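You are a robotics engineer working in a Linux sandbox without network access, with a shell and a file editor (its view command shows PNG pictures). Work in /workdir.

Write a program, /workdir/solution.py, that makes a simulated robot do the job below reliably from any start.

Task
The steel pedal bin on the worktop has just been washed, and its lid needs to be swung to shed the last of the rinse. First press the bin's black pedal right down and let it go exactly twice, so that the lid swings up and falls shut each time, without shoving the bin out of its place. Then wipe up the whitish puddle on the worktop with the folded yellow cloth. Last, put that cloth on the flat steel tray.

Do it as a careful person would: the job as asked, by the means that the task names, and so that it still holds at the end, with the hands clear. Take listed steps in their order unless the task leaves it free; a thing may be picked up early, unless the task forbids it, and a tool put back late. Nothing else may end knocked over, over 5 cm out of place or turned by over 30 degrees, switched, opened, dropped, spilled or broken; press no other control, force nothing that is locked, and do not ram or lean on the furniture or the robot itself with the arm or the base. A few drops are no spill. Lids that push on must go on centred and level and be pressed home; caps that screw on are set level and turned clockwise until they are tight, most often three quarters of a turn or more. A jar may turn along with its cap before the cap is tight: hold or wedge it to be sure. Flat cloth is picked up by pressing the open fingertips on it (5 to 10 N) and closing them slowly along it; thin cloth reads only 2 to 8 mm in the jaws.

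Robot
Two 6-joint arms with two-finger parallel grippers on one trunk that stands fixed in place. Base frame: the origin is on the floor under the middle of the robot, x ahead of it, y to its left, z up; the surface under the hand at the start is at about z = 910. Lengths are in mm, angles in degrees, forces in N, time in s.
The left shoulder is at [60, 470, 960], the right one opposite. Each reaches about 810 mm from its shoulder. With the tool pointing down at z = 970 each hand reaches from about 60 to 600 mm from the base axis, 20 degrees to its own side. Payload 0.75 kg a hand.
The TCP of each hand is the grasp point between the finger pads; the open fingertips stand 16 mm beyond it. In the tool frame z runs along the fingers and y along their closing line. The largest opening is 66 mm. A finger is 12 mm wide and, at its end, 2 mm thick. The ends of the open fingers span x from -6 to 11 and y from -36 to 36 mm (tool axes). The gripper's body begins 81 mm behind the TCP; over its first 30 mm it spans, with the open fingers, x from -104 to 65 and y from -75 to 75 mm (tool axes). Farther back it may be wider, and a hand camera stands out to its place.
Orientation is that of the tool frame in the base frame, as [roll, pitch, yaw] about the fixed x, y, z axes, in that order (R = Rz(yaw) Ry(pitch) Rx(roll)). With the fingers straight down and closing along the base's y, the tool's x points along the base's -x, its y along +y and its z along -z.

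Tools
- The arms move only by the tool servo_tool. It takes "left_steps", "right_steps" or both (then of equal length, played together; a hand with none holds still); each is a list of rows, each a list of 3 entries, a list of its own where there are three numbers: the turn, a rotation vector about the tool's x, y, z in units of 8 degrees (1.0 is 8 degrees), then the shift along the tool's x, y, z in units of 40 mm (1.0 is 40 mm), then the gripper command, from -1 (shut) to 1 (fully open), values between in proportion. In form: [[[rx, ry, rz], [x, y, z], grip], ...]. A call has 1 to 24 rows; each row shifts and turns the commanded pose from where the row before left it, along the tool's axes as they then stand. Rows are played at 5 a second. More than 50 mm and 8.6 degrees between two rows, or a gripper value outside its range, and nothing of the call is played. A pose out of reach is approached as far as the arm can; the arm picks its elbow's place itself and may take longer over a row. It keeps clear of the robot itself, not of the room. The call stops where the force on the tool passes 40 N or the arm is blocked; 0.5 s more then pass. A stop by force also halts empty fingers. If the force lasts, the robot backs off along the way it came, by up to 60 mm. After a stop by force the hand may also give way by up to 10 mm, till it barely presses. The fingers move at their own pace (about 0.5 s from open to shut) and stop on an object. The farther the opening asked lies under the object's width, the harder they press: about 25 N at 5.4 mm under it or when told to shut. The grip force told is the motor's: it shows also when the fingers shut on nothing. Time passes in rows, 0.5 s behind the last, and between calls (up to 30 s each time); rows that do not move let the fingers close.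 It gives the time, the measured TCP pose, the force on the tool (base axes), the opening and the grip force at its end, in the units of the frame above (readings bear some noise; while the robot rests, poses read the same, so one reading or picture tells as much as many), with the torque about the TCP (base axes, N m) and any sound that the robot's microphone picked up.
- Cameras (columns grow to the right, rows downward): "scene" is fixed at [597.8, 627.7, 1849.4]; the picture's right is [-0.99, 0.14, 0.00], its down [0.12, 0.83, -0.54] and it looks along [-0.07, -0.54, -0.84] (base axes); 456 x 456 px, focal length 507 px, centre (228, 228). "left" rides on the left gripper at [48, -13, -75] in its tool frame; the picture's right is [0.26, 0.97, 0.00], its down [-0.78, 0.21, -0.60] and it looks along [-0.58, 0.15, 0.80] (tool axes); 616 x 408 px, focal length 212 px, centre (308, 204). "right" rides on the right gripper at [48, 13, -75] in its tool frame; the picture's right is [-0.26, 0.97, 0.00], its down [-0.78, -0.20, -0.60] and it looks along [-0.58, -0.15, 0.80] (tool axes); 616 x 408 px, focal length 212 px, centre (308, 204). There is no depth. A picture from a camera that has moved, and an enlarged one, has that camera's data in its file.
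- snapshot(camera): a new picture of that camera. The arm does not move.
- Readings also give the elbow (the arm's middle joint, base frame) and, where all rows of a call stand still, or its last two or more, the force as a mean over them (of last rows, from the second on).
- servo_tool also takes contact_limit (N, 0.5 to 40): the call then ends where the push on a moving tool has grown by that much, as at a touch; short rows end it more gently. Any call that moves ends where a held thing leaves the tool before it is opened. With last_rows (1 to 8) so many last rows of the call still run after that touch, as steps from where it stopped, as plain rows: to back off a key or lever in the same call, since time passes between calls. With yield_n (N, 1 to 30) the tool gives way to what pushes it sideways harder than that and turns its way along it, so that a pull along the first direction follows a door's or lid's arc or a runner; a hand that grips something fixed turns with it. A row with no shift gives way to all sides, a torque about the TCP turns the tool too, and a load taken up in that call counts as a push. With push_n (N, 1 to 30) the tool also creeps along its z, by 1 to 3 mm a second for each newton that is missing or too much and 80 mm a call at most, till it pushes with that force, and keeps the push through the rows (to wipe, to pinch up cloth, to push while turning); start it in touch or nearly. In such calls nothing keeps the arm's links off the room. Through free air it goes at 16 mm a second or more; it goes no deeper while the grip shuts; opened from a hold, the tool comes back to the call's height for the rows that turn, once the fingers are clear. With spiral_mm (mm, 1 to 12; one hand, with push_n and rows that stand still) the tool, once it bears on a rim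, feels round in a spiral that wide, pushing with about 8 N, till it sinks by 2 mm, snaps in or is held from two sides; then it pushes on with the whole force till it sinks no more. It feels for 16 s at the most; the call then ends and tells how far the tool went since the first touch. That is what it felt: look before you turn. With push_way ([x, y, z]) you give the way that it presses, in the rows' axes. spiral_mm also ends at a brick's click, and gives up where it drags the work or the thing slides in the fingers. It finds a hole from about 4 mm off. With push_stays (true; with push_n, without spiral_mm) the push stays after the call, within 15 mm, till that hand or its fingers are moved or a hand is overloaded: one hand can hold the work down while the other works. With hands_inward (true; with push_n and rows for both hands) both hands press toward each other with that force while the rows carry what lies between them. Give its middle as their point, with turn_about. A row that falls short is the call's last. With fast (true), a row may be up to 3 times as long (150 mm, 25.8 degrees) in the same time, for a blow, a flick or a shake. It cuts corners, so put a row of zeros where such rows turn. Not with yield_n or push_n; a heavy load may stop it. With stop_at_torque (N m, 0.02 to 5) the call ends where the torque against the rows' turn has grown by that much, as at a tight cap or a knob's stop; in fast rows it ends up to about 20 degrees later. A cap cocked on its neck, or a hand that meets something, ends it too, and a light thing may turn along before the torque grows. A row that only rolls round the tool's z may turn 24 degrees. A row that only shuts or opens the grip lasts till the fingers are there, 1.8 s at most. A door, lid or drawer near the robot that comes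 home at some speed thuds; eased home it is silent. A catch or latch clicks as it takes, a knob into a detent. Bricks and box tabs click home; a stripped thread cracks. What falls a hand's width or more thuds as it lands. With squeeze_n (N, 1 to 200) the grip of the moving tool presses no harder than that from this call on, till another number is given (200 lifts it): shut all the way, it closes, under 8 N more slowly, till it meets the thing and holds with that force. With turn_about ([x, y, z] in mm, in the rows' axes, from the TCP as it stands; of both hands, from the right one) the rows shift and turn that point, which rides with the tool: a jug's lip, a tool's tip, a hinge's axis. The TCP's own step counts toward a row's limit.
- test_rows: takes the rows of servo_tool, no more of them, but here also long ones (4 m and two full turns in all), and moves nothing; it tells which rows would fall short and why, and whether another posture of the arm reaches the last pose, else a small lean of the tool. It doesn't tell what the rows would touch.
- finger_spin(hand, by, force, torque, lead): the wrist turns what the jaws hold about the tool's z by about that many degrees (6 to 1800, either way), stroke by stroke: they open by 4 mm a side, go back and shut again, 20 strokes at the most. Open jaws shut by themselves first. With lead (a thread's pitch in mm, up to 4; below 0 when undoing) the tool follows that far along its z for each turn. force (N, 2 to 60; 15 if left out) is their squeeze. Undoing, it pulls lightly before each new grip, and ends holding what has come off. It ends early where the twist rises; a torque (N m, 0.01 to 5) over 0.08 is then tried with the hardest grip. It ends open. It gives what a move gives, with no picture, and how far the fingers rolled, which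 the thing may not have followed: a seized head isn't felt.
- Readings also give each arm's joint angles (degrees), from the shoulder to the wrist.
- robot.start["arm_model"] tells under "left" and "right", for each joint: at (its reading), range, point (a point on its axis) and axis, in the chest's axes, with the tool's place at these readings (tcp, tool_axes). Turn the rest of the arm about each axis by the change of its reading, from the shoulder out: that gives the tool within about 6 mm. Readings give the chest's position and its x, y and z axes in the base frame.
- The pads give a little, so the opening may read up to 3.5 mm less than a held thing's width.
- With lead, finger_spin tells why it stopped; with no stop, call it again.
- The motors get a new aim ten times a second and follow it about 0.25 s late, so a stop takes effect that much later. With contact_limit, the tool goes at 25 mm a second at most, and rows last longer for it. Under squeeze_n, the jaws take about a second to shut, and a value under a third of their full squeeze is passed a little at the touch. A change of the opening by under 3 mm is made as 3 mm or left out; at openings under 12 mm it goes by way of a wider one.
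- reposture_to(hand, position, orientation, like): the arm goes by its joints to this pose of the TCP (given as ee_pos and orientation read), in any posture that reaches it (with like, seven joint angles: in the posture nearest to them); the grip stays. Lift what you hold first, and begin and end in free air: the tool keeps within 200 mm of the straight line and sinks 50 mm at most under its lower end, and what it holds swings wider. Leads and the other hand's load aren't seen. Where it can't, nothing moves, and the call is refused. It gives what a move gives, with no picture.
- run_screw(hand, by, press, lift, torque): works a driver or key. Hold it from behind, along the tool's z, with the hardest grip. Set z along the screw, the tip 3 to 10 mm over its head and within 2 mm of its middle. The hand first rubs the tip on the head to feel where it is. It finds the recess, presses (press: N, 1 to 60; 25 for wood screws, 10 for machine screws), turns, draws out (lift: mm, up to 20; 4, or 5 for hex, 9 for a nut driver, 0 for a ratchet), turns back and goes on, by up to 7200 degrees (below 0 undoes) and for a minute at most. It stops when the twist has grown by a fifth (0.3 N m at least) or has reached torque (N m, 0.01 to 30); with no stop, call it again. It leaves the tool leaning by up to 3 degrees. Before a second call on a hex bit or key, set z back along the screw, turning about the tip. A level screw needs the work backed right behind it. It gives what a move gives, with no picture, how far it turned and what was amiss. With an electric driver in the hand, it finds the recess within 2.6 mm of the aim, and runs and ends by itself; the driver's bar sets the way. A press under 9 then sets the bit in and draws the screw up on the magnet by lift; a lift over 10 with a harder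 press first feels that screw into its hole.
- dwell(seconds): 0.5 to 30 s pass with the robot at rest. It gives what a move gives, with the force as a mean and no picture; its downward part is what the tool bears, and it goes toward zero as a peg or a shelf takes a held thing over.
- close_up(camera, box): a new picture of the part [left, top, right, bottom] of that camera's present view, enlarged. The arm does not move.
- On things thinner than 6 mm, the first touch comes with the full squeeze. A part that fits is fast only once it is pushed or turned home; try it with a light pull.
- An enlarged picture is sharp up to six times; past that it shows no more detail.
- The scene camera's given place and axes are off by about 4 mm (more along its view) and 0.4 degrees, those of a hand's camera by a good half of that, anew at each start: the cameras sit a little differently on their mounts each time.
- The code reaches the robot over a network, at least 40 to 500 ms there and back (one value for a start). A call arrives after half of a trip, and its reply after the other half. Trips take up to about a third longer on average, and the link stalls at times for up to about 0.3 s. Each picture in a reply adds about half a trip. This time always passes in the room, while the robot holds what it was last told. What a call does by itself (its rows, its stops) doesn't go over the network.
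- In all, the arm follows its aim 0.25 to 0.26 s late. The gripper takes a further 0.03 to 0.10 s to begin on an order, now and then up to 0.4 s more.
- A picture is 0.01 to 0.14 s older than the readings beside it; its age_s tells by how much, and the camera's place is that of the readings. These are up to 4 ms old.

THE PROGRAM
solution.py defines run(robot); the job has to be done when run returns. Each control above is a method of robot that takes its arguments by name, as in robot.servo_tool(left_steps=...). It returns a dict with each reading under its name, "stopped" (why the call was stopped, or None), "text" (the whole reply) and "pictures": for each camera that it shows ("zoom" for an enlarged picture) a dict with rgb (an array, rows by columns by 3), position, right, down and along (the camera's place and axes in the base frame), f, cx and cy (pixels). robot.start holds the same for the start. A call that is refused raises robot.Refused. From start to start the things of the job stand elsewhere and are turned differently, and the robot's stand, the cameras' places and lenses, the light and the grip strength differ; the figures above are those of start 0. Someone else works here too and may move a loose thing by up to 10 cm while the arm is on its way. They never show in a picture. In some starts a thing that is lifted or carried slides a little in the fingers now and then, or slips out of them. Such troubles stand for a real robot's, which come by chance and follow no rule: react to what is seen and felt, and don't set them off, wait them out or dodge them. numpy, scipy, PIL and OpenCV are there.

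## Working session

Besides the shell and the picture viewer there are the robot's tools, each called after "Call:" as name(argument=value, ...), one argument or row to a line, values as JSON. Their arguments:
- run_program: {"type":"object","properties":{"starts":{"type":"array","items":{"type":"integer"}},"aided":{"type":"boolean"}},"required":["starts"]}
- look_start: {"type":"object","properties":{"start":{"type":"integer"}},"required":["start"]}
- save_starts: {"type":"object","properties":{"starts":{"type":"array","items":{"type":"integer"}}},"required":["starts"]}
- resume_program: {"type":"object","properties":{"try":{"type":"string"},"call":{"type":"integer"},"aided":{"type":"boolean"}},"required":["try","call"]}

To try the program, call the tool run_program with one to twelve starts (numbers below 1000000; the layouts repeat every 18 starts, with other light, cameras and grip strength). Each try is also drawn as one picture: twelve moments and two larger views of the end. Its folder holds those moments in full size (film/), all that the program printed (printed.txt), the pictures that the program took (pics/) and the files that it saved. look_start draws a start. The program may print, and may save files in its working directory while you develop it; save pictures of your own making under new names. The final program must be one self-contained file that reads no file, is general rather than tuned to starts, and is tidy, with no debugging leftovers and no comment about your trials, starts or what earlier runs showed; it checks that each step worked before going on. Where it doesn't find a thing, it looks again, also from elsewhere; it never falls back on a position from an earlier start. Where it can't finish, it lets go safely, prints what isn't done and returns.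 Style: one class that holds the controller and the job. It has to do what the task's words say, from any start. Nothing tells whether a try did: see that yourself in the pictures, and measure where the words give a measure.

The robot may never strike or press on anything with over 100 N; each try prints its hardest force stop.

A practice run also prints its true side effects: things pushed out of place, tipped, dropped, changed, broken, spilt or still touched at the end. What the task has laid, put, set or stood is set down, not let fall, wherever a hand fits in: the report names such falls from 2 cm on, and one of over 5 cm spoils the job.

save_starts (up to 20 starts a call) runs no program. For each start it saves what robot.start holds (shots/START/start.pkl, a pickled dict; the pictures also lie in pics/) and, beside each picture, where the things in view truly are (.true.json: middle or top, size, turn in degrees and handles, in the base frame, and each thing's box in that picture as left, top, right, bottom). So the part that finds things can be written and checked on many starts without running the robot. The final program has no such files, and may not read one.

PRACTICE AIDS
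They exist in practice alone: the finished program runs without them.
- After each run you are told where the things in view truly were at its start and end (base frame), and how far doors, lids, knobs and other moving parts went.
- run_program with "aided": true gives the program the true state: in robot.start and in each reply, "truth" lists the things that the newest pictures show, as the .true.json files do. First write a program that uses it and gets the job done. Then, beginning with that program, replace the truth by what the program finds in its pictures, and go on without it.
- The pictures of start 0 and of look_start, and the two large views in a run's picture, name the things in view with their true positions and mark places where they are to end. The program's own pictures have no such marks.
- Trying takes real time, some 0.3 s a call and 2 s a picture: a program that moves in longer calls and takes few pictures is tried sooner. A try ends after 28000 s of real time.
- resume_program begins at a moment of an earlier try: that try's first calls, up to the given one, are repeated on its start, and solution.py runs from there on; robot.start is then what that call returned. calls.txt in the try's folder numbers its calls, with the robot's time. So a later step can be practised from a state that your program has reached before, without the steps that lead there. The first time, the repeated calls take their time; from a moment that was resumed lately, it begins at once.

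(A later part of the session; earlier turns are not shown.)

View /workdir/t.png

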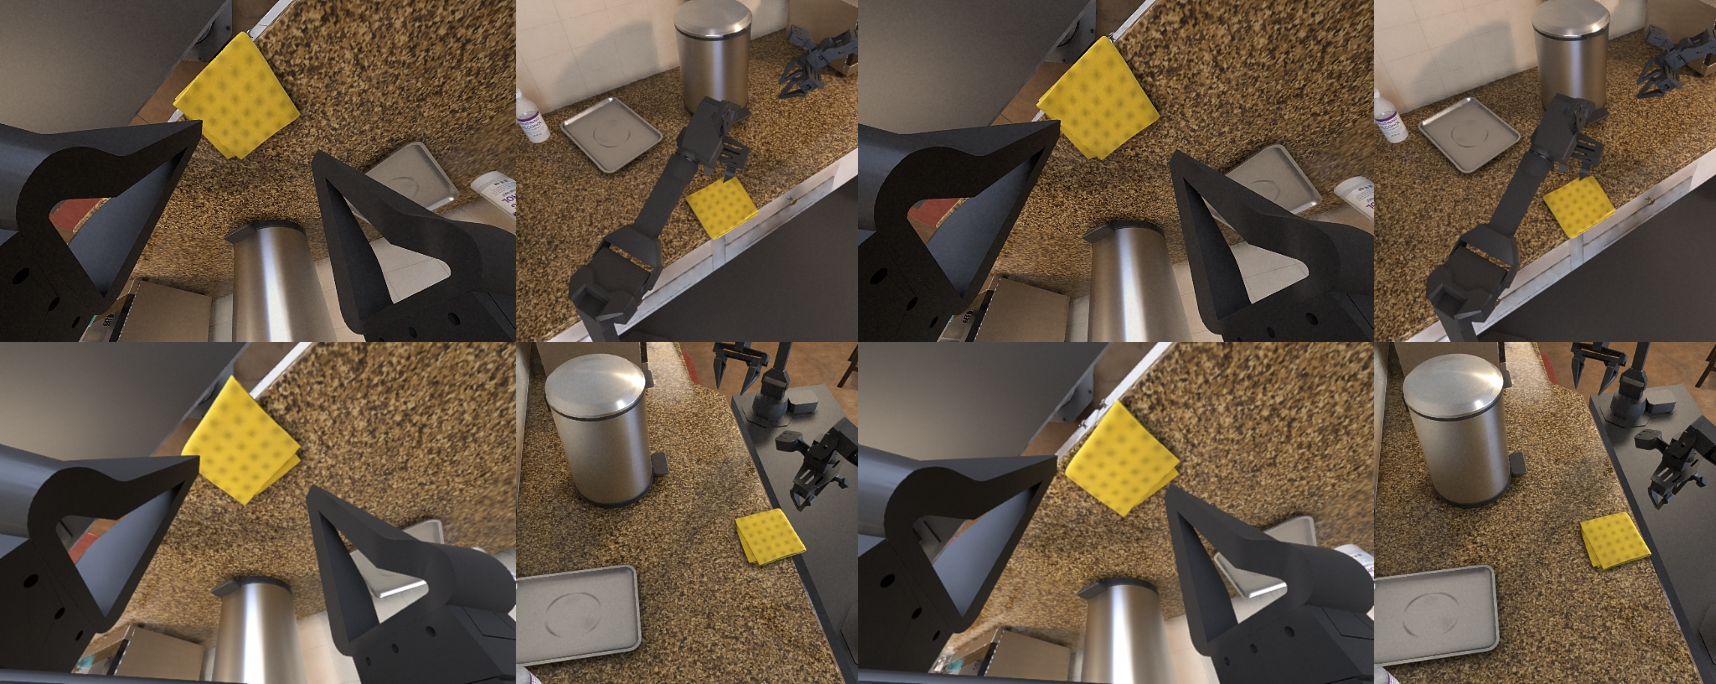

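```bash
cd /workdir && wc -l dev/main.py dev/footer.py && sed -n 1,420p dev/main.py
```

```text
  646 dev/main.py
   42 dev/footer.py
  688 total
"""Swing the pedal bin's lid twice, wipe up the puddle and lay the cloth on the tray.

Every picture is redrawn as a plan of the worktop. The hand cameras are matched to the scene
camera by the granite's grain, which also tells how far each arm's reading lies from the plan.
Places are those of the fingertips in that plan; lengths are in mm and angles in degrees.
"""
import cv2
import numpy as np
from scipy.optimize import minimize
from scipy.spatial.transform import Rotation

TOP = 910                       # height of the worktop
CELL = 2.5                      # size of a cell of the plan
PLAN_X, PLAN_Y = np.meshgrid(np.arange(100, 1100, CELL), np.arange(-550, 750, CELL), indexing='ij')

PEDAL_SIZE, PEDAL_TOP, BIN_BEHIND_PEDAL = (54, 92), 954, 150
CLOTH_SIZE, CLOTH_TOP = (162, 166), 930
TRAY_SIZE, TRAY_TOP = (220, 320), 928
BAND = 20                       # around a thing, where the worktop should show
OVERHANG = 34                   # of the cloth over the worktop's edge, to be taken by its faces

SHOULDER = {'left': np.array([60., 470., 960.]), 'right': np.array([60., -470., 960.])}
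TIP, HAND, REACH = 16, 216, 578  # TCP to fingertip, wrist to fingertip, shoulder to wrist
FINGER = np.array([[-8, 31, 2], [13, 31, 2], [13, 39, 2], [26, 62, -56], [24, 110, -71],
                   [-150, 300, -71], [-150, 29, -71], [-20, 29, -71]])  # open, from the tip
OPEN, SHUT = 1, -1
UP = np.array([0., 0., 1.])

RIGHT_SIDE = [(560, -190), (580, -20), (560, -360), (420, -190), (700, -100), (450, 100)]
LEFT_SIDE = [(470, 20), (430, 300), (720, 250), (500, -150), (330, 150), (330, 420), (700, 400)]


def unit(angle):
    return np.array([np.cos(np.radians(angle)), np.sin(np.radians(angle)), 0.])


def bearing(vector):
    return np.degrees(np.arctan2(vector[1], vector[0]))


def wrap(angle, period):
    return (angle + period / 2) % period - period / 2


def at(point, z):
    return np.array([point[0], point[1], z], float)


def apart(a, b):
    return np.hypot(a[0] - b[0], a[1] - b[1])


def frame(heading, lean, roll=0):
    """Tool axes with the fingers leaning from straight down toward a heading."""
    turn = Rotation.from_euler('ZYZ', [heading, -lean, roll], degrees=True)
    return turn.as_matrix() @ np.diag([-1., 1., -1.])


def ramp(value, low, high):
    return np.clip((value - low) / (high - low), 0, 1).astype(np.float32)


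def blur(image, sigma):
    return cv2.GaussianBlur(image, (0, 0), sigma)


def grown(mask, margin):
    """A mask of the plan, wider by a margin all round."""
    return cv2.distanceTransform((~mask).astype(np.uint8), cv2.DIST_L2, 3) <= margin / CELL


class Job:
    def __init__(self, robot):
        self.robot = robot
        self.reading = robot.start
        self.heard = set()
        self.jaws = {'left': OPEN, 'right': OPEN}
        self.offset = {'left': np.zeros(3), 'right': np.zeros(3)}  # arm's reading less the plan
        self.tilt = {'left': np.eye(3), 'right': np.eye(3)}  # from a hand's axes as read to its true ones
        self.views = []
        self.grain = np.zeros(PLAN_X.shape, np.float32)
        self.grain_known = np.zeros(PLAN_X.shape, np.float32)
        self.edge_votes = np.zeros(len(PLAN_X))
        self.cloth = self.tray = None  # (middle, yaw), as last seen

    # ---------------------------------------------------------------- moving

    def pose(self, hand):
        """The fingertips' place in the plan and the tool's axes."""
        axes = Rotation.from_euler('xyz', self.reading[hand + '_orientation'], degrees=True).as_matrix()
        return np.array(self.reading[hand + '_ee_pos']) + TIP * axes[:, 2] - self.offset[hand], axes

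    def tip(self, hand):
        return self.pose(hand)[0]

    def shoulder(self, hand):
        return SHOULDER[hand] - self.offset[hand]

    def within_reach(self, point, axes):
        """The point, drawn toward the left shoulder as far as the arm needs."""
        back = -unit(bearing(point - self.shoulder('left')))
        while np.linalg.norm(point - HAND * axes[:, 2] - self.shoulder('left')) > REACH:
            point = point + 2 * back
        return point

    def note(self, reply):
        self.reading = reply
        self.heard |= {sound for sound in ('click', 'thud') if sound in reply['text']}

    def play(self, hand, rows, push=None):
        """Play rows, pressing down with a force if given; tell whether they ran to their end."""
        for first in range(0, len(rows), 24):
            options = {'push_n': push, 'push_way': (-self.pose(hand)[1][2]).tolist()} if push else {}
            self.note(self.robot.servo_tool(**{hand + '_steps': rows[first:first + 24]}, **options))
            if self.reading['stopped']:
                return False
        return True

    def hold(self, hand, rows, push=None):
        return self.play(hand, [[[0, 0, 0], [0, 0, 0], self.jaws[hand]]] * rows, push)

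    def move(self, hand, goal, axes=None, step=40, turn=8, tolerance=None, push=None):
        """Go straight to a pose, with corrections if a tolerance is given; False on a stop."""
        axes = self.pose(hand)[1] if axes is None else axes
        for _ in range(3):
            tip, now = self.pose(hand)
            shift = goal - tip - TIP * (axes - now)[:, 2]
            if push:
                shift[2] = 0
            spin = Rotation.from_matrix(now.T @ axes).as_rotvec(degrees=True)
            count = int(max(np.linalg.norm(shift) / step, np.linalg.norm(spin) / turn)) + 1
            rows = []
            for k in range(count):
                then = now @ Rotation.from_rotvec(spin * k / count, degrees=True).as_matrix()
                rows.append([(spin / count / 8).tolist(), (then.T @ shift / count / 40).tolist(), self.jaws[hand]])
            if not self.play(hand, rows, push):
                return False
            if tolerance is None or np.linalg.norm((self.tip(hand) - goal)[:2 if push else 3]) < tolerance:
                break
        return True

    def grip(self, hand, opening):
        self.jaws[hand] = opening
        self.hold(hand, 2)

    def rise(self, hand, z):
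        if self.tip(hand)[2] < z:
            self.move(hand, at(self.tip(hand), z), step=25, tolerance=20)

    def aim(self, hand, point):
        """Raise the open hand to where its camera sees a place on the worktop."""
        shoulder = self.shoulder(hand)
        distance, heading = apart(point, shoulder), bearing(at(point, 0) - shoulder)
        heading = min(heading, -10) if hand == 'left' else max(heading, 10)  # clear of what flanks the worktop
        out = np.clip(distance - 60, 200, 420 if hand == 'left' else 300)
        axes = frame(heading, max(0, np.degrees(np.arctan2(distance - out + 20, 340)) - 15))
        self.rise(hand, 1020)
        self.jaws[hand] = OPEN
        self.move(hand, at(shoulder + out * unit(heading), 1350) + HAND * axes[:, 2], axes)

    # ---------------------------------------------------------------- seeing

    @staticmethod
    def pixels(view, points):
        rays = (np.asarray(points, float) - view['position']) @ view['axes'].T
        return rays[..., :2] / np.maximum(rays[..., 2:], 1) * view['f'] + [view['cx'], view['cy']]

    @staticmethod
    def camera(picture):
        return dict(picture, axes=np.stack([picture['right'], picture['down'], picture['along']]))

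    def plan(self, view, layer, z=TOP):
        """A layer of a picture, redrawn from above as if all of it lay at one height."""
        spots = self.pixels(view, np.stack([PLAN_X, PLAN_Y, np.full(PLAN_X.shape, z)], -1))
        return cv2.remap(view[layer], (spots - .5).astype(np.float32), None, cv2.INTER_LINEAR)

    def look(self, *hands):
        """Take the scene camera's picture and those of the given open hands, hands first in the list."""
        corners = [[x, y, TOP] for x in (220, 960) for y in (-400, 580)]
        whole = self.camera(self.robot.start['pictures']['scene'])
        spots = np.clip(self.pixels(whole, corners), 0, whole['rgb'].shape[1::-1]).astype(int)
        reply = self.robot.close_up(camera='scene', box=[*spots.min(0).tolist(), *spots.max(0).tolist()])
        scene = self.study(reply['pictures']['zoom'])
        self.learn_grain(scene, 1)
        self.views = []
        for hand in hands:
            view = self.study(self.robot.snapshot(camera=hand)['pictures'][hand], hand)
            self.views.append(self.align(view, hand))
        self.views.append(scene)
        for view in self.views:
            self.vote_for_edge(view)

    def study(self, picture, hand=None):
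        """Sort a picture's pixels by how they differ from the granite in that same picture."""
        rgb = picture['rgb'].astype(np.float32)
        view = dict(self.camera(picture), seen=np.ones(rgb.shape[:2], np.float32))
        if hand:
            tip, axes = self.pose(hand)
            read_tip = tip + self.offset[hand]
            for side in (1, -1):
                outline = self.pixels(view, read_tip + (FINGER * [1, side, 1]) @ axes.T)
                cv2.fillPoly(view['seen'], [outline.round().astype(np.int32)], 0)
            view.update(read_axes=view['axes'], axes=view['axes'] @ self.tilt[hand].T,
                        position=tip + self.tilt[hand] @ (view['position'] - read_tip))
        colour, sharp = np.log(blur(rgb, 1) + 8), np.log(rgb.mean(2) + 8)
        speckle = np.clip(1000 * abs(blur(sharp, .6) - blur(sharp, 2)), 1, 255).astype(np.uint8)
        view.update(light=colour.mean(2), warmth=colour[..., 0] - colour[..., 2],
                    lemon=colour[..., 1] - colour[..., 2], rough=cv2.medianBlur(speckle, 9).astype(np.float32))
        sample = (self.plan(view, 'seen') > .99) & (abs(PLAN_X - 585) < 265) & (abs(PLAN_Y - 50) < 450)
        if not sample.any():
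            raise RuntimeError('a camera does not see the worktop')
        rough = self.plan(view, 'rough')
        sample &= rough >= np.median(rough[sample])
        for layer in ('light', 'warmth', 'lemon'):
            view[layer] -= np.median(self.plan(view, layer)[sample])
        seen, light, grey = view['seen'], view['light'], ramp(-view['warmth'], .12, .32)
        view['yellow'] = seen * ramp(view['lemon'], .2, .38) * ramp(light, -.7, -.4)
        view['pale'] = seen * grey * ramp(light, -.2, .05)
        view['dark'] = seen * grey * ramp(-light, 0, .25)
        speckled = seen * (1 - grey) * (1 - view['yellow']) * ramp(view['rough'] / np.median(rough[sample]), .3, .6)
        speckled = cv2.morphologyEx(speckled, cv2.MORPH_CLOSE, np.ones((3, 3)))
        view['granite'] = cv2.morphologyEx(speckled, cv2.MORPH_OPEN, np.ones((7, 7)))
        return view

    def texture(self, view):
        """The granite's grain in the plan, and where the view shows it steeply enough."""
        light, known = self.plan(view, 'light'), self.plan(view, 'granite')
        known *= apart((PLAN_X, PLAN_Y), view['position']) < 1.7 * (view['position'][2] - TOP) + 150
        return np.clip(blur(light, .6) - blur(light, 3), -.3, .3) * known, known

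    def learn_grain(self, view, trust):
        grain, known = self.texture(view)
        self.grain = np.where(trust * known > self.grain_known, grain, self.grain)
        self.grain_known = np.maximum(trust * known, self.grain_known)

    def match(self, view, span):
        """Pairs of places on the worktop: where a view shows a patch of grain and where it truly lies."""
        half = 14
        grain, known = self.texture(view)
        usable = cv2.blur(known * self.grain_known, (2 * half, 2 * half)) > .55
        wide = np.pad(self.grain, half + span)
        pairs = []
        for i, j in np.argwhere(usable[20:-20:10, 20:-20:10]) * 10 + 20:
            likeness = cv2.matchTemplate(wide[i:i + 2 * (half + span) + 1, j:j + 2 * (half + span) + 1],
                                         grain[i - half:i + half + 1, j - half:j + half + 1], cv2.TM_CCOEFF_NORMED)
            _, best, _, (column, row) = cv2.minMaxLoc(likeness)
            if best > .3:
                shown = np.array([PLAN_X[i, j], PLAN_Y[i, j], TOP])
                pairs.append([shown, shown + [(row - span) * CELL, (column - span) * CELL, 0]])
        if len(pairs) < 20:
            return pairs
        pairs = np.array(pairs)
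        _, agree = cv2.findHomography(pairs[:, 0, :2].copy(), pairs[:, 1, :2].copy(), cv2.RANSAC, 4.)
        return pairs[np.flatnonzero(agree)]

    def align(self, view, hand):
        """Correct a hand camera's pose by the grain, and learn from that where the hand truly is."""
        lens = np.array([[view['f'], 0, view['cx']], [0, view['f'], view['cy']], [0, 0, 1]])
        to_tip = view['axes'] @ (self.tip(hand) - view['position'])
        for span in (30, 8):
            pairs = self.match(view, span)
            if len(pairs) < 20:
                return view
            _, turn, shift = cv2.solvePnP(pairs[:, 1].copy(), self.pixels(view, pairs[:, 0]), lens, None,
                                          cv2.Rodrigues(view['axes'])[0], -view['axes'] @ view['position'][:, None], True)
            axes = cv2.Rodrigues(turn)[0]
            position = -axes.T @ shift[:, 0]
            if np.linalg.norm(position - view['position']) > 70:
                return view
            self.tilt[hand] = axes.T @ view['read_axes']
            self.offset[hand] += at(self.tip(hand) - position - axes.T @ to_tip, 0)
            view.update(axes=axes, position=position)
        self.learn_grain(view, .8)
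        return view

    def vote_for_edge(self, view):
        """The worktop's front edge is where the grain begins, seen from above so that its face is hidden."""
        view['clear'] = view['seen'] * (1 - view['yellow'])
        clear = ~grown(self.plan(view, 'clear') < .9, 5) & (abs(PLAN_Y - 130) < 330)
        busy = np.minimum(abs(cv2.Sobel(self.plan(view, 'light'), -1, 1, 0, ksize=1)), .1)
        count = clear.sum(1)
        step = np.convolve((busy * clear).sum(1) / (count + 3), np.r_[np.ones(8), 0, -np.ones(8)] / 8, 'same')
        covered = np.convolve(count > 15, np.ones(17), 'same') == 17
        x = PLAN_X[:, 0]
        above = x - view['position'][0] < .15 * (view['position'][2] - TOP)
        self.edge_votes += np.maximum(step, 0) ** 2 * covered * above * (abs(x - 300) < 120)

    def edge(self):
        return PLAN_X[self.edge_votes.argmax(), 0]

    def fused(self, layer, z):
        return np.max([self.plan(view, layer, z) for view in self.views], 0)

    def evidence(self, own, z):
        """From 1 where a thing's colour shows to -1 where any camera sees bare granite."""
        bare = self.fused('granite', z)
        return own * (1 - bare) - bare

    @staticmethod
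    def stencils(dx, dy, yaw, size):
        """Weights for the mean over a rectangle and for the mean over a band around it."""
        c, s, _ = unit(yaw)
        inward = np.minimum(size[0] / 2 - abs(c * dx + s * dy), size[1] / 2 - abs(c * dy - s * dx))
        inside = ramp(inward, -CELL, CELL)
        band = ramp(inward + BAND, -CELL, CELL) - inside
        return inside * CELL ** 2 / np.prod(size), band * CELL ** 2 / (2 * BAND * (sum(size) + 2 * BAND))

    def rate(self, maps, size, x, y, yaw):
        """How well a rectangle suits a pair of maps, one for its inside and one for the band: 2 at best."""
        radius = np.hypot(*size) / 2 + 2 * BAND
        near = np.ix_(abs(PLAN_X[:, 0] - x) < radius, abs(PLAN_Y[0] - y) < radius)
        weights = self.stencils(PLAN_X[near] - x, PLAN_Y[near] - y, yaw, size)
        return sum((layer[near] * weight).sum() for layer, weight in zip(maps, weights))

    def fit(self, maps, size, yaws, allowed):
        """The rectangle that suits the maps best: its middle, yaw and rating."""
        radius = int((np.hypot(*size) / 2 + 2 * BAND) / CELL / 2)
        steps = np.arange(-radius, radius + 1) * 2 * CELL
        coarse = [blur(layer, 1)[::2, ::2] for layer in maps]
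        ratings = np.array([sum(cv2.filter2D(layer, -1, weight, borderType=cv2.BORDER_CONSTANT)
                                for layer, weight in zip(coarse, self.stencils(steps[:, None], steps, yaw, size)))
                            for yaw in yaws])
        k, i, j = np.unravel_index(np.where(allowed[::2, ::2], ratings, -9).argmax(), ratings.shape)
        guess = np.array([PLAN_X[2 * i, 0], PLAN_Y[0, 2 * j], yaws[k]])
        best = minimize(lambda pose: -self.rate(maps, size, *pose), guess, method='Nelder-Mead',
                        options={'initial_simplex': guess + 4 * np.eye(4, 3, -1), 'xatol': .3, 'fatol': 1e-3})
        return at(best.x, TOP), best.x[2], -best.fun

    def see_pedal(self):
        """A dark plate with bare worktop before it and the bin right behind it."""
        z = PEDAL_TOP - 3
        bare = self.fused('granite', z)
        around = cv2.blur(bare, (61, 61))
        behind, before = (np.roll(around, int(shift / CELL), 0) for shift in (-BIN_BEHIND_PEDAL, 110))
        maps = self.evidence(self.plan(self.views[0], 'dark', z), z), bare
        middle, yaw, rating = self.fit(maps, PEDAL_SIZE, [-15, 0, 15], (behind < .1) & (before > .3))
        return (middle, yaw) if rating > 1.1 else None

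    def see_cloth(self):
        z = CLOTH_TOP - 8
        yellow = self.evidence(self.fused('yellow', z), z)
        middle, yaw, rating = self.fit((yellow, 1 - np.maximum(yellow, 0)), CLOTH_SIZE, range(0, 90, 10), PLAN_X > 0)
        return (middle, yaw) if rating > 1.4 else None

    def see_tray(self):
        """A large pale rectangle in the granite. A known tray has moved only if that is plain to see."""
        z = TRAY_TOP - 2
        maps = self.evidence(np.maximum(self.fused('pale', z), self.fused('yellow', z)), z), self.fused('granite', z)
        allowed = apart((PLAN_X, PLAN_Y), self.shoulder('left')) < 920
        if self.tray:
            allowed &= apart((PLAN_X, PLAN_Y), self.tray[0]) < 150
        middle, yaw, rating = self.fit(maps, TRAY_SIZE, range(0, 180, 10), allowed)
        if self.tray and rating < self.rate(maps, TRAY_SIZE, *self.tray[0][:2], self.tray[1]) + .25:
            return self.tray
        return (middle, yaw) if rating > 1.35 else None

    def see_puddle(self):
        """A flat whitish patch with granite all round it: its middle and its mask in the plan."""
        pale = [self.plan(view, 'pale') for view in self.views]
        bare = self.plan(self.views[0], 'granite')
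        _, labels, stats, _ = cv2.connectedComponentsWithStats((self.evidence(pale[0], TOP) > .5).astype(np.uint8))
        found, best = None, 0
        for k in np.flatnonzero(abs(stats[:, cv2.CC_STAT_AREA] * CELL ** 2 - 8000) < 7200):
            patch = labels == k
            border = bare[grown(patch, 18) & ~grown(patch, 6)].mean()
            score = border * sum(layer[patch].mean() for layer in pale)
            if border > .85 and score > best:
                found, best = (np.array([PLAN_X[patch].mean(), PLAN_Y[patch].mean(), TOP]), patch), score
        return found

    def search(self, name, see):
        """Look at one place after another till the thing is seen, and seen there again from before it."""
        places, found = list(LEFT_SIDE), see()
        for _ in range(2 * len(LEFT_SIDE)):
            if not found and not places:
                break
            self.aim('left', found[0] if found else places.pop(0))
            self.look('left')
            before, found = found, see()
            if before and found and apart(before[0], found[0]) < 40:
                return found
        raise RuntimeError(f'the {name} was not found')

    def track_cloth(self):
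        self.cloth = self.see_cloth() or self.search('cloth', self.see_cloth)

    def track_tray(self):
        self.tray = self.see_tray() or self.tray

    # ---------------------------------------------------------------- the pedal

    def swing_lid(self):
        self.move('right', np.array([280., -520., 1140.]), frame(0, 10))
        self.aim('left', (400, 400))
        self.look('left')
        swings, pedal = 0, None
        for _ in range(5):
            if pedal is None:
                pedal, axes = self.face_pedal()
            if self.tread(pedal, axes):
                swings += 1
            else:
                pedal = None
            if swings == 2 or pedal is None:
                self.move('right', self.tip('right') - 160 * axes[:, 2])
            if swings == 2:
                return
        raise RuntimeError(f'the pedal went down {swings} times')

    def face_pedal(self):
        """Bring the right hand before the pedal; give the place to press and the tool's axes."""
        for place in RIGHT_SIDE:
            self.aim('right', place)
            self.look('right')
            found = self.see_pedal()
            for _ in range(3):
                if not found:
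                    break
                middle, yaw = found
                axes = frame(yaw, 45, 90)
```

```bash
cd /workdir && sed -n 420,900p dev/main.py; cat dev/footer.py; cat dev/ed.py
```

```text
                axes = frame(yaw, 45, 90)
                self.move('right', at(middle, PEDAL_TOP) - 110 * axes[:, 2], axes)
                self.look('right')
                found = self.see_pedal()
                if found and apart(found[0], middle) < 30:
                    return at(found[0] - 3 * unit(yaw), PEDAL_TOP), axes
        raise RuntimeError('the pedal was not found')

    def tread(self, pedal, axes):
        """Press the pedal to its stop and let it go; tell whether it went down and the lid fell."""
        self.jaws['right'] = SHUT
        self.move('right', pedal + 20 * UP, axes, step=25, tolerance=6)
        self.heard.clear()
        asked = 0
        for _ in range(14):
            tip = self.tip('right')
            down = 15 if tip[2] > PEDAL_TOP - 9 else 8
            asked += down
            free = self.move('right', at((tip + pedal) / 2, tip[2] - down), axes, step=8)
            if not free or (tip[2] < PEDAL_TOP - 12 and tip[2] - self.tip('right')[2] < 1.5):
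                break
        bottom = self.tip('right')[2]
        self.move('right', self.tip('right') + (asked + 15) * UP, step=25)
        self.rise('right', PEDAL_TOP + 15)
        self.note(self.robot.dwell(seconds=2))
        return 'click' in self.heard or ('thud' in self.heard and bottom < PEDAL_TOP - 18)

    # ---------------------------------------------------------------- the wiping

    def leaning(self, point, heading):
        """Axes for pressing at a place: the farther out it lies, the more the fingers lean."""
        beyond = np.clip((apart(point, self.shoulder('left')) - 520) / HAND, 0, 1)
        return frame(heading, np.clip(np.degrees(np.arcsin(beyond)), 12, 52), -90)

    def press_cloth(self, heading):
        """Set the shut left fingers on the cloth's middle; give where they lie from it."""
        for _ in range(5):
            middle = self.cloth[0]
            axes = self.leaning(middle, heading)
            self.rise('left', 1010)
            self.jaws['left'] = OPEN
            self.move('left', self.within_reach(at(middle, CLOTH_TOP), axes) - 110 * axes[:, 2], axes)
            self.look('left')
            self.track_cloth()
            if apart(self.cloth[0], middle) > 30:
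                continue
            self.jaws['left'] = SHUT
            self.move('left', self.within_reach(at(self.cloth[0], CLOTH_TOP + 20), axes), axes, step=25, tolerance=8)
            for _ in range(6):
                before = self.tip('left')[2]
                self.hold('left', 5, push=8)
                if before < CLOTH_TOP + 11 and before - self.tip('left')[2] < 1:
                    break
            if self.tip('left')[2] > TOP + 8:
                return at(self.tip('left') - self.cloth[0], 0)
        raise RuntimeError('the fingers did not get onto the cloth')

    def drag(self, goal, heading, tolerance=None):
        """Slide the pressed cloth along the worktop."""
        axes = self.leaning(goal, heading)
        goal = self.within_reach(at(goal, CLOTH_TOP), axes)
        self.move('left', goal, axes, step=13, turn=3, tolerance=tolerance, push=7)

    def lane(self, x):
        """The nearest line along the worktop on which the cloth passes before the tray."""
        middle, yaw = self.tray
        tray_front = middle[0] - abs(unit(yaw)[:2]) @ TRAY_SIZE / 2
        return max(min(x, tray_front - 120), self.edge() + 70)

    def wipe_puddle(self):
        self.aim('right', (640, 200))
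        self.look('right')
        self.tray = self.search('tray', self.see_tray)
        middle, patch = self.search('puddle', self.see_puddle)
        area = grown(patch, 15)
        self.cloth = self.search('cloth', self.see_cloth)
        for _ in range(4):
            heading = bearing(middle - self.shoulder('left'))
            out = unit(heading)
            held = self.press_cloth(heading)
            start, near = self.tip('left'), middle + held - 70 * out
            self.drag((self.lane((start[0] + near[0]) / 2), (start[1] + near[1]) / 2), heading)
            self.drag(near, heading)
            for _ in range(5):
                self.drag(middle + held + 15 * out, heading)
                self.drag(near, heading)
            self.drag((self.lane(self.edge() + 110), max(middle[1] + 190, 170)), heading)
            left = self.leftover(middle, area)
            self.track_cloth()
            if left.sum() * CELL ** 2 < 50:
                return
            middle = np.array([PLAN_X[left].mean(), PLAN_Y[left].mean(), TOP])
        raise RuntimeError('some of the puddle stays')

    def leftover(self, middle, area):
        """The part of the area that no view shows as bare granite, from two places if need be."""
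        bare = np.zeros(PLAN_X.shape, np.float32)
        for aside in ((-50, 60, 0), (20, -60, 0)):
            self.aim('left', middle + aside)
            self.look('left', 'right')
            bare = np.maximum(bare, self.fused('granite', TOP))
            left = area & (blur(bare, 1) < .5)
            if not left.any():
                break
        return left

    # ---------------------------------------------------------------- onto the tray

    def bring_to_edge(self):
        """Slide the cloth, turned square, until a strip of it stands out over the front edge."""
        for attempt in range(6):
            middle, yaw = self.cloth
            x = self.edge() + CLOTH_SIZE[1] / 2 - OVERHANG
            twist = -wrap(yaw, 90)
            if abs(twist) < 10 + attempt and abs(middle[0] - x) < 8 and 60 < middle[1] < 210:
                return
            heading = -50 - twist / 2
            held = self.press_cloth(heading)
            goal = np.array([x, 170 if abs(middle[1] - 100) < 35 else 100, TOP])
            self.drag(goal + held, heading - wrap(self.cloth[1], 90), tolerance=5)
            self.aim('left', goal)
            self.look('left')
            self.track_cloth()
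        raise RuntimeError('the cloth could not be brought to the edge')

    def holding(self):
        return self.jaws['left'] == SHUT and self.reading['left_gripper_width'] > 6

    def pick_up(self):
        """Take the overhanging strip by its faces and lift it inward; tell whether it is held."""
        middle, yaw = self.cloth
        heading = wrap(yaw, 90)
        inward, axes = unit(heading), frame(heading, 65, -90)
        hem = at(middle - inward * (middle[0] - self.edge() + 6) / inward[0], CLOTH_TOP - 4)
        self.move('left', hem - 60 * inward + 90 * UP, axes)
        self.move('left', hem - 60 * inward + 10 * UP, axes, tolerance=6)
        self.move('left', hem, axes, step=15, tolerance=3)
        self.grip('left', SHUT)
        if not self.holding():
            self.grip('left', OPEN)
            self.move('left', hem - 60 * inward + 10 * UP, axes)
            return False
        self.move('left', hem + 35 * inward + 40 * UP, axes, step=12)
        if self.holding():
            self.move('left', hem + 130 * inward + 165 * UP, frame(heading, 50, -90), step=18)
        return self.holding()

    def laying_line(self):
        """The heading in which to lay the cloth, and where its held hem starts to sink."""
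        middle, yaw = self.tray
        radial = bearing(middle - self.shoulder('left'))
        heading = radial + np.clip(wrap(yaw - radial, 90), -25, 25)
        return heading, self.within_reach(at(middle + 64 * unit(heading), TOP + 152), frame(heading, 70, -90))

    def lay_down(self):
        """Let the hanging cloth touch the tray, draw it out flat and let go of it there."""
        heading, above = self.laying_line()
        self.move('left', above - 150 * unit(heading) + 28 * UP, frame(heading, 50, -90), step=25)
        self.look('right')
        self.track_tray()
        heading, above = self.laying_line()
        out, low = unit(heading), frame(heading, 50, -90)
        end = at(above - 113 * out, TOP + 48)
        path = [(above + 13 * UP, frame(heading, 70, -90), 20, 12)]
        path += [(above + (end - above) * part, frame(heading, 70 - 20 * part, -90), 12, None)
                 for part in np.linspace(0, 1, 6)]
        path += [(self.within_reach(at(self.tray[0] - 49 * out, TOP + 42), low), low, 10, 6)]
        for goal, axes, step, tolerance in path:
            if not self.holding():
                return
            self.move('left', goal, axes, step=step, tolerance=tolerance)
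        self.grip('left', .1)
        self.move('left', self.tip('left') - 70 * low[:, 2], step=12)
        self.rise('left', 1080)

    @staticmethod
    def covered(thing, size, margin):
        """The part of the plan under a rectangular thing, wider by a margin all round."""
        (x, y, _), yaw = thing
        c, s, _ = unit(yaw)
        dx, dy = PLAN_X - x, PLAN_Y - y
        return (abs(c * dx + s * dy) < size[0] / 2 + margin) & (abs(c * dy - s * dx) < size[1] / 2 + margin)

    def put_on_tray(self):
        for _ in range(5):
            self.bring_to_edge()
            if self.pick_up():
                self.lay_down()
                self.aim('left', self.tray[0])
            else:
                self.aim('left', self.cloth[0])
            self.look('left', 'right')
            self.track_tray()
            self.track_cloth()
            self.share = self.covered(self.tray, TRAY_SIZE, 0)[self.covered(self.cloth, CLOTH_SIZE, 0)].mean()
            if self.share > .85:
                return
            if self.share > 0:
                break
        raise RuntimeError('the cloth does not lie on the tray')

    # ---------------------------------------------------------------- the job

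    def let_go(self):
        """Set down whatever is held and raise both hands."""
        if self.holding():
            self.move('left', at(self.tip('left'), TOP + 45), step=15)
            self.grip('left', OPEN)
        for hand in ('left', 'right'):
            self.rise(hand, 1080)

    def run(self):
        steps = [("swing the bin's lid twice", self.swing_lid),
                 ('wipe up the puddle', self.wipe_puddle),
                 ('put the cloth on the tray', self.put_on_tray)]
        for k, (_, step) in enumerate(steps):
            try:
                step()
            except (RuntimeError, self.robot.Refused) as trouble:
                print(f'Not done, as {trouble}: ' + '; '.join(name for name, _ in steps[k:]))
                self.let_go()
                return
        print('Done: the lid swung twice, the puddle is wiped up and the cloth lies on the tray.')


def run(robot):
    Job(robot).run()


import pickle, traceback
np.set_printoptions(suppress=True, linewidth=200)
class Dbg(Job):
    def __init__(s, robot):
        super().__init__(robot); s.log = []; s.lines = []; s.brief = []
    def say(s, *a): s.lines.append(f"t{s.reading['t']:.0f} " + ' '.join(map(str, a)))
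    def study(s, picture, hand=None):
        s.log[-1]['pics'][hand or 'scene'] = picture
        return super().study(picture, hand)
    def look(s, *h):
        s.log.append(dict(hands=h, pics={}, reading={k: v for k, v in s.reading.items() if k not in ('pictures', 'truth')}, by=[f.name for f in traceback.extract_stack()][-4:-1]))
        super().look(*h)
        s.say('look', len(s.log)-1, h, [s.offset[x][:2].round() for x in h], 'edge', s.edge())
    def fit(s, e, size, *a):
        r = super().fit(e, size, *a); s.say('  fit', size, r[0][:2].round(), round(r[1]), round(r[2], 2)); return r
    def play(s, hand, rows, push=None):
        ok = super().play(hand, rows, push)
        s.say('    play', hand, len(rows), push, s.tip(hand).round(), 'F', np.round(s.reading[hand+'_force']), 'w', s.reading[hand+'_gripper_width'], s.heard, s.reading['stopped'] or '')
        if not ok: s.brief.append('STOP:'+str(s.reading['stopped'])[:60])
        return ok
def _wrap(name, show):
    def f(s, *a, **k):
        s.say('>', name); r = getattr(Job, name)(s, *a, **k); t = show(s, r); s.say('<', name, t)
        if t: s.brief.append(t)
        return r
    setattr(Dbg, name, f)
_wrap('tread', lambda s, r: 'tread:'+''.join(sorted(x[0] for x in s.heard)))
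_wrap('see_puddle', lambda s, r: s.say('  puddle', r and (r[0].round(), r[1].sum()*6.25)))
_wrap('press_cloth', lambda s, r: f"press{s.tip('left')[2]:.0f}")
_wrap('leftover', lambda s, r: f'left{r.sum()*6.25:.0f}')
_wrap('bring_to_edge', lambda s, r: f"over{s.edge()+83-s.cloth[0][0]:.0f}/{wrap(s.cloth[1], 90):.0f}")
_wrap('pick_up', lambda s, r: f"w{s.reading['left_gripper_width']:.0f}")
_wrap('lay_down', lambda s, r: '')
_wrap('put_on_tray', lambda s, r: f'share{s.share:.2f}')
def run(robot):
    j = Dbg(robot)
    try: j.run()
    finally:
        print(*j.brief, f"looks{len(j.log)} t{j.reading['t']:.0f}")
        pickle.dump((robot.start['pictures']['scene'], j.log), open('looks.pkl', 'wb')); open('log.txt', 'w').write('\n'.join(j.lines))
class Ed:
    def __init__(s,p='dev/main.py'): s.p=p; s.s=open(p).read()
    def rep(s,a,b,cnt=1):
        assert s.s.count(a)==cnt,(a,s.s.count(a)); s.s=s.s.replace(a,b)
    def span(s,a,b,new):
        i=s.s.index(a); j=s.s.index(b,i); s.s=s.s[:i]+new+s.s[j:]
    def save(s): open(s.p,'w').write(s.s)
```

```bash
cd /workdir && ls runs | tail -15 && ls runs/021_start112 && grep -n -A14 "> pick_up" runs/021_start112/log.txt | head -90 && cat runs/021_start112/calls.txt | tail -5 && cat dev/rp.py
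```

```text
020_start104
020_start105
020_start114
021_start106
021_start107
021_start108
021_start109
021_start110
021_start111
021_start112
021_start113
021_start115
021_start116
021_start117
021_start119
calls.txt
film
film.png
log.txt
looks.pkl
pics
printed.txt
solution.py
106:t124 > pick_up
107-t128     play left 9 None [ 177.   99. 1025.] F [ 2. -3.  5.] w 66.0 {'click', 'thud'} 
108-t129     play left 3 None [174. 101. 939.] F [-1. -3.  4.] w 66.0 {'click', 'thud'} 
109-t131     play left 5 None [233.  96. 925.] F [-2. -4.  5.] w 66.0 {'click', 'thud'} 
110-t132     play left 2 None [233.  96. 924.] F [-1. -2.  5.] w 0.0 {'click', 'thud'} 
111-t134     play left 2 None [233.  96. 924.] F [-1. -1.  4.] w 66.0 {'click', 'thud'} 
112-t135     play left 2 None [179. 101. 930.] F [ 3.  9. -1.] w 66.0 {'click', 'thud'} 
113-t135 < pick_up w66
114-t136     play left 4 None [ 177.  101. 1011.] F [ 2. -0. -8.] w 66.0 {'click', 'thud'} 
115-t139     play left 10 None [ 260.  151. 1144.] F [ -8.  14. -14.] w 66.0 {'click', 'thud'} 
116-t139 look 12 ('left', 'right') [array([-2., -6.]), array([-1., -6.])] edge 240.0
117-t139   fit (220, 320) [753. 261.] 101 1.66
118-t139   fit (162, 166) [296.  95.] -2 1.89
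119-t139 > bring_to_edge
120-t139 < bring_to_edge over27/-2
121:t139 > pick_up
122-t144     play left 10 None [ 175.   97. 1019.] F [ 1. -3.  5.] w 66.0 {'click', 'thud'} 
123-t145     play left 3 None [175. 100. 938.] F [-2. -4.  5.] w 66.0 {'click', 'thud'} 
124-t147     play left 5 None [232.  97. 925.] F [-1. -4.  5.] w 66.0 {'click', 'thud'} 
125-t148     play left 2 None [232.  97. 925.] F [-0. -3.  5.] w 0.0 {'click', 'thud'} 
126-t150     play left 2 None [233.  98. 924.] F [-3.  0.  4.] w 66.0 {'click', 'thud'} 
127-t151     play left 2 None [177. 102. 931.] F [ 4. 10. -1.] w 66.0 {'click', 'thud'} 
128-t151 < pick_up w66
129-t153     play left 4 None [ 176.   99. 1012.] F [ 2.  1. -9.] w 66.0 {'click', 'thud'} 
130-t155     play left 10 None [ 263.  153. 1142.] F [ -8.  13. -14.] w 66.0 {'click', 'thud'} 
131-t155 look 13 ('left', 'right') [array([-2., -6.]), array([-1., -6.])] edge 240.0
132-t155   fit (220, 320) [753. 261.] 101 1.66
133-t155   fit (162, 166) [296.  95.] -2 1.89
134-t155 > bring_to_edge
135-t155 < bring_to_edge over27/-2
136:t155 > pick_up
137-t160     play left 10 None [ 176.   96. 1020.] F [ 0. -2.  4.] w 66.0 {'click', 'thud'} 
138-t162     play left 3 None [175. 100. 938.] F [-0. -4.  5.] w 66.0 {'click', 'thud'} 
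139-t164     play left 5 None [232.  95. 925.] F [-1. -2.  5.] w 66.0 {'click', 'thud'} 
140-t165     play left 2 None [233.  95. 923.] F [0. 4. 4.] w 0.0 {'click', 'thud'} 
141-t166     play left 2 None [233.  96. 923.] F [-2. -0.  4.] w 66.0 {'click', 'thud'} 
142-t168     play left 2 None [178. 103. 927.] F [ 3.  6. -6.] w 66.0 {'click', 'thud'} 
143-t168 < pick_up w66
144-t169     play left 4 None [ 177.  102. 1016.] F [ 2.  1. -8.] w 66.0 {'click', 'thud'} 
145-t172     play left 10 None [ 263.  151. 1142.] F [-10.  14. -14.] w 66.0 {'click', 'thud'} 
146-t172 look 14 ('left', 'right') [array([-2., -6.]), array([-1., -6.])] edge 240.0
147-t172   fit (220, 320) [754. 261.] 101 1.66
148-t172   fit (162, 166) [296.  95.] -2 1.89
149-t172 > bring_to_edge
150-t172 < bring_to_edge over27/-2
151:t172 > pick_up
152-t177     play left 10 None [ 173.   96. 1022.] F [ 1. -2.  4.] w 66.0 {'click', 'thud'} 
153-t178     play left 3 None [175. 102. 937.] F [-1. -3.  6.] w 66.0 {'click', 'thud'} 
154-t180     play left 4 None [234.  96. 926.] F [-1. -2.  5.] w 66.0 {'click', 'thud'} 
155-t181     play left 2 None [235.  96. 925.] F [ 0. -0.  4.] w 0.0 {'click', 'thud'} 
156-t183     play left 2 None [235.  96. 925.] F [1. 1. 4.] w 65.8 {'click', 'thud'} 
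157-t184     play left 2 None [178. 102. 929.] F [ 4. 11.  0.] w 65.8 {'click', 'thud'} 
158-t184 < pick_up w66
159-t185     play left 4 None [ 175.  101. 1012.] F [ 1.  2. -9.] w 65.8 {'click', 'thud'} 
160-t188     play left 10 None [ 264.  153. 1144.] F [-10.  14. -15.] w 65.8 {'click', 'thud'} 
161-t188 look 15 ('left', 'right') [array([-2., -6.]), array([-1., -6.])] edge 240.0
162-t188   fit (220, 320) [754. 261.] 101 1.66
163-t188   fit (162, 166) [289.  95.] -2 1.89
164-t188 > bring_to_edge
165-t188 < bring_to_edge over34/-2
166:t188 > pick_up
167-t193     play left 10 None [ 174.   93. 1020.] F [ 1. -3.  4.] w 65.8 {'click', 'thud'} 
168-t194     play left 3 None [176. 100. 938.] F [-1. -3.  5.] w 65.8 {'click', 'thud'} 
169-t196     play left 4 None [232.  95. 925.] F [-2. -5.  5.] w 65.8 {'click', 'thud'} 
170-t197     play left 2 None [233.  96. 925.] F [-2.  0.  2.] w 0.0 {'click', 'thud'} 
171-t199     play left 2 None [233.  96. 924.] F [-1. -3.  3.] w 66.0 {'click', 'thud'} 
172-t200     play left 2 None [178. 104. 927.] F [ 2.  5. -6.] w 66.0 {'click', 'thud'} 
173-t200 < pick_up w66
174-t201     play left 4 None [ 176.  102. 1015.] F [ 1.  1. -9.] w 66.0 {'click', 'thud'} 
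175-t204     play left 10 None [ 257.  151. 1142.] F [ -9.  13. -14.] w 66.0 {'click', 'thud'} 
176-t204 look 16 ('left', 'right') [array([-2., -6.]), array([-0., -6.])] edge 240.0
177-t204   fit (220, 320) [754. 261.] 101 1.66
178-t204   fit (162, 166) [299.  96.] -1 1.88
139 201.4 s servo_tool
140 204.1 s servo_tool
141 204.3 s close_up
142 204.7 s snapshot
143 205.3 s snapshot
import sys,pickle,glob; sys.path.insert(0,'dev')
from main import *
np.set_printoptions(suppress=True, linewidth=200, precision=2)
class Fake:
    def __init__(s,whole): s.start={'pictures':{'scene':whole}}
    def close_up(s,**k): return {'pictures':{'zoom':s.cur['pics']['scene']}}
    def snapshot(s,camera): return {'pictures':{camera:s.cur['pics'][camera]}}
def replay(d,cls=Job):
    whole,L=pickle.load(open(d+'/looks.pkl','rb')); f=Fake(whole); j=cls(f)
    for n,l in enumerate(L):
        f.cur=l; j.reading=l['reading']; j.look(*l['hands']); yield n,l,j
def rundir(k): return sorted(glob.glob(f'runs/*_start{k}'))[-1]
def ev(E): return (np.stack([np.clip(E,0,1),np.clip(-E,0,1)*.6,E*0],-1)*255).astype(np.uint8)
```

```bash
cd /workdir && for d in runs/021_*; do echo $d; grep -B1 -A6 "> pick_up" $d/log.txt | cut -c1-120 | sed -n '1p;5,8p' | head -6; done
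```

```text
runs/021_start106
t132 < bring_to_edge over32/-1
t139     play left 5 None [231. 174. 925.] F [-1. -2.  6.] w 66.0 {'thud', 'click'} 
t140     play left 2 None [232. 174. 925.] F [-2. -1.  6.] w 24.4 {'thud', 'click'} 
t141     play left 5 None [265. 178. 953.] F [-2. -0. -9.] w 20.9 {'thud', 'click'} 
t144     play left 10 None [ 361.  172. 1091.] F [-2.  4. -7.] w 20.7 {'thud', 'click'} 
runs/021_start107
t126 < bring_to_edge over40/-9
t133     play left 4 None [228. 104. 925.] F [-1. -3.  6.] w 66.0 {'thud', 'click'} 
t134     play left 2 None [228. 104. 925.] F [-2.  3.  4.] w 22.0 {'thud', 'click'} 
t136     play left 5 None [264. 106. 950.] F [ -3.   2. -10.] w 22.0 {'thud', 'click'} 
t139     play left 10 None [ 356.   84. 1102.] F [-6. 15. -8.] w 21.8 {'thud', 'click'} 
runs/021_start108
t118 < bring_to_edge over33/-4
t125     play left 4 None [237. 100. 925.] F [-2.  1.  5.] w 65.8 {'click', 'thud'} 
t126     play left 2 None [238. 100. 925.] F [-1. -0.  6.] w 22.9 {'click', 'thud'} 
t128     play left 5 None [274. 102. 950.] F [ -2.   1. -10.] w 20.9 {'click', 'thud'} 
t131     play left 10 None [ 367.   91. 1092.] F [-2.  6. -7.] w 20.6 {'click', 'thud'} 
runs/021_start109
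t157 < bring_to_edge over37/-2
t164     play left 5 None [235. 174. 925.] F [-2. -2.  6.] w 65.8 {'click', 'thud'} 
t166     play left 2 None [237. 173. 927.] F [-1. -2.  8.] w 26.8 {'click', 'thud'} 
t168     play left 5 None [270. 179. 951.] F [ -1.  -0. -10.] w 21.8 {'click', 'thud'} 
t171     play left 10 None [ 366.  171. 1093.] F [-3.  7. -8.] w 21.8 {'click', 'thud'} 
runs/021_start110
t148 < bring_to_edge over37/1
t155     play left 5 None [235.  92. 919.] F [ -2. -12.  -2.] w 65.8 {'click', 'thud'} 
t156     play left 1 None [237.  93. 920.] F [ -3. -11.  -7.] w 65.8 {'click', 'thud'} 
t157     play left 1 None [237.  92. 926.] F [-0. -2. -9.] w 65.8 {'click', 'thud'} 
t158     play left 2 None [237.  92. 929.] F [-1. -4. -0.] w 21.4 {'click', 'thud'} 
runs/021_start111
t134 < bring_to_edge over33/-1
t140     play left 5 None [234. 171. 925.] F [-2. -4.  6.] w 65.9 {'click', 'thud'} 
t141     play left 2 None [235. 171. 925.] F [-2. -2.  6.] w 23.8 {'click', 'thud'} 
t143     play left 5 None [269. 172. 951.] F [-2.  0. -9.] w 22.6 {'click', 'thud'} 
t146     play left 10 None [ 363.  167. 1093.] F [-3.  4. -8.] w 22.6 {'click', 'thud'} 
runs/021_start112
t124 < bring_to_edge over31/-2
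t131     play left 5 None [233.  96. 925.] F [-2. -4.  5.] w 66.0 {'click', 'thud'} 
t132     play left 2 None [233.  96. 924.] F [-1. -2.  5.] w 0.0 {'click', 'thud'} 
t134     play left 2 None [233.  96. 924.] F [-1. -1.  4.] w 66.0 {'click', 'thud'} 
t135     play left 2 None [179. 101. 930.] F [ 3.  9. -1.] w 66.0 {'click', 'thud'} 
runs/021_start113
t148 < bring_to_edge over34/6
t154     play left 4 None [230. 157. 925.] F [-2. -4.  6.] w 65.9 {'thud', 'click'} 
t156     play left 2 None [231. 157. 925.] F [-2. -5.  5.] w 22.1 {'thud', 'click'} 
t157     play left 5 None [265. 168. 950.] F [-2.  2. -9.] w 21.1 {'thud', 'click'} 
t160     play left 10 None [ 361.  171. 1090.] F [-2.  4. -8.] w 21.1 {'thud', 'click'} 
runs/021_start115
t113 < bring_to_edge over35/1
t119     play left 5 None [229.  93. 926.] F [-2. -1.  5.] w 65.9 {'click', 'thud'} 
t120     play left 1 None [232.  96. 922.] F [-2. -4.  1.] w 65.9 {'click', 'thud'} 
t120     play left 1 None [232.  97. 922.] F [-2. -7. -3.] w 65.9 {'click', 'thud'} 
t122     play left 2 None [234.  95. 930.] F [-2. -3.  4.] w 21.6 {'click', 'thud'} 
runs/021_start116
t130 < bring_to_edge over32/1
t137     play left 4 None [233.  95. 923.] F [-1. -1.  6.] w 65.9 {'thud', 'click'} 
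t138     play left 1 None [236.  96. 923.] F [-3. -4.  4.] w 65.9 {'thud', 'click'} 
t139     play left 1 None [238.  98. 921.] F [ 0. -0. -2.] w 65.9 {'thud', 'click'} 
t141     play left 2 None [238.  98. 921.] F [-0. -8.  0.] w 22.2 {'thud', 'click'} 
runs/021_start117
t141 < bring_to_edge over31/1
t147     play left 4 None [236. 168. 925.] F [-2. -2.  6.] w 65.9 {'click', 'thud'} 
t149     play left 2 None [237. 168. 924.] F [-1.  1.  5.] w 24.1 {'click', 'thud'} 
t150     play left 5 None [270. 172. 954.] F [ -2.  -0. -10.] w 21.8 {'click', 'thud'} 
t153     play left 10 None [ 366.  168. 1093.] F [-3.  6. -8.] w 21.8 {'click', 'thud'} 
runs/021_start119
t129 < bring_to_edge over37/5
t136     play left 5 None [240. 164. 921.] F [-3. -9. -2.] w 65.5 {'click', 'thud'} 
t136     play left 1 None [242. 165. 920.] F [-2. -5. -6.] w 65.5 {'click', 'thud'} 
t137     play left 1 None [243. 164. 924.] F [ 0.  3. -9.] w 65.5 {'click', 'thud'} 
t139     play left 2 None [243. 163. 926.] F [ 0.  0. -6.] w 22.4 {'click', 'thud'} 
```

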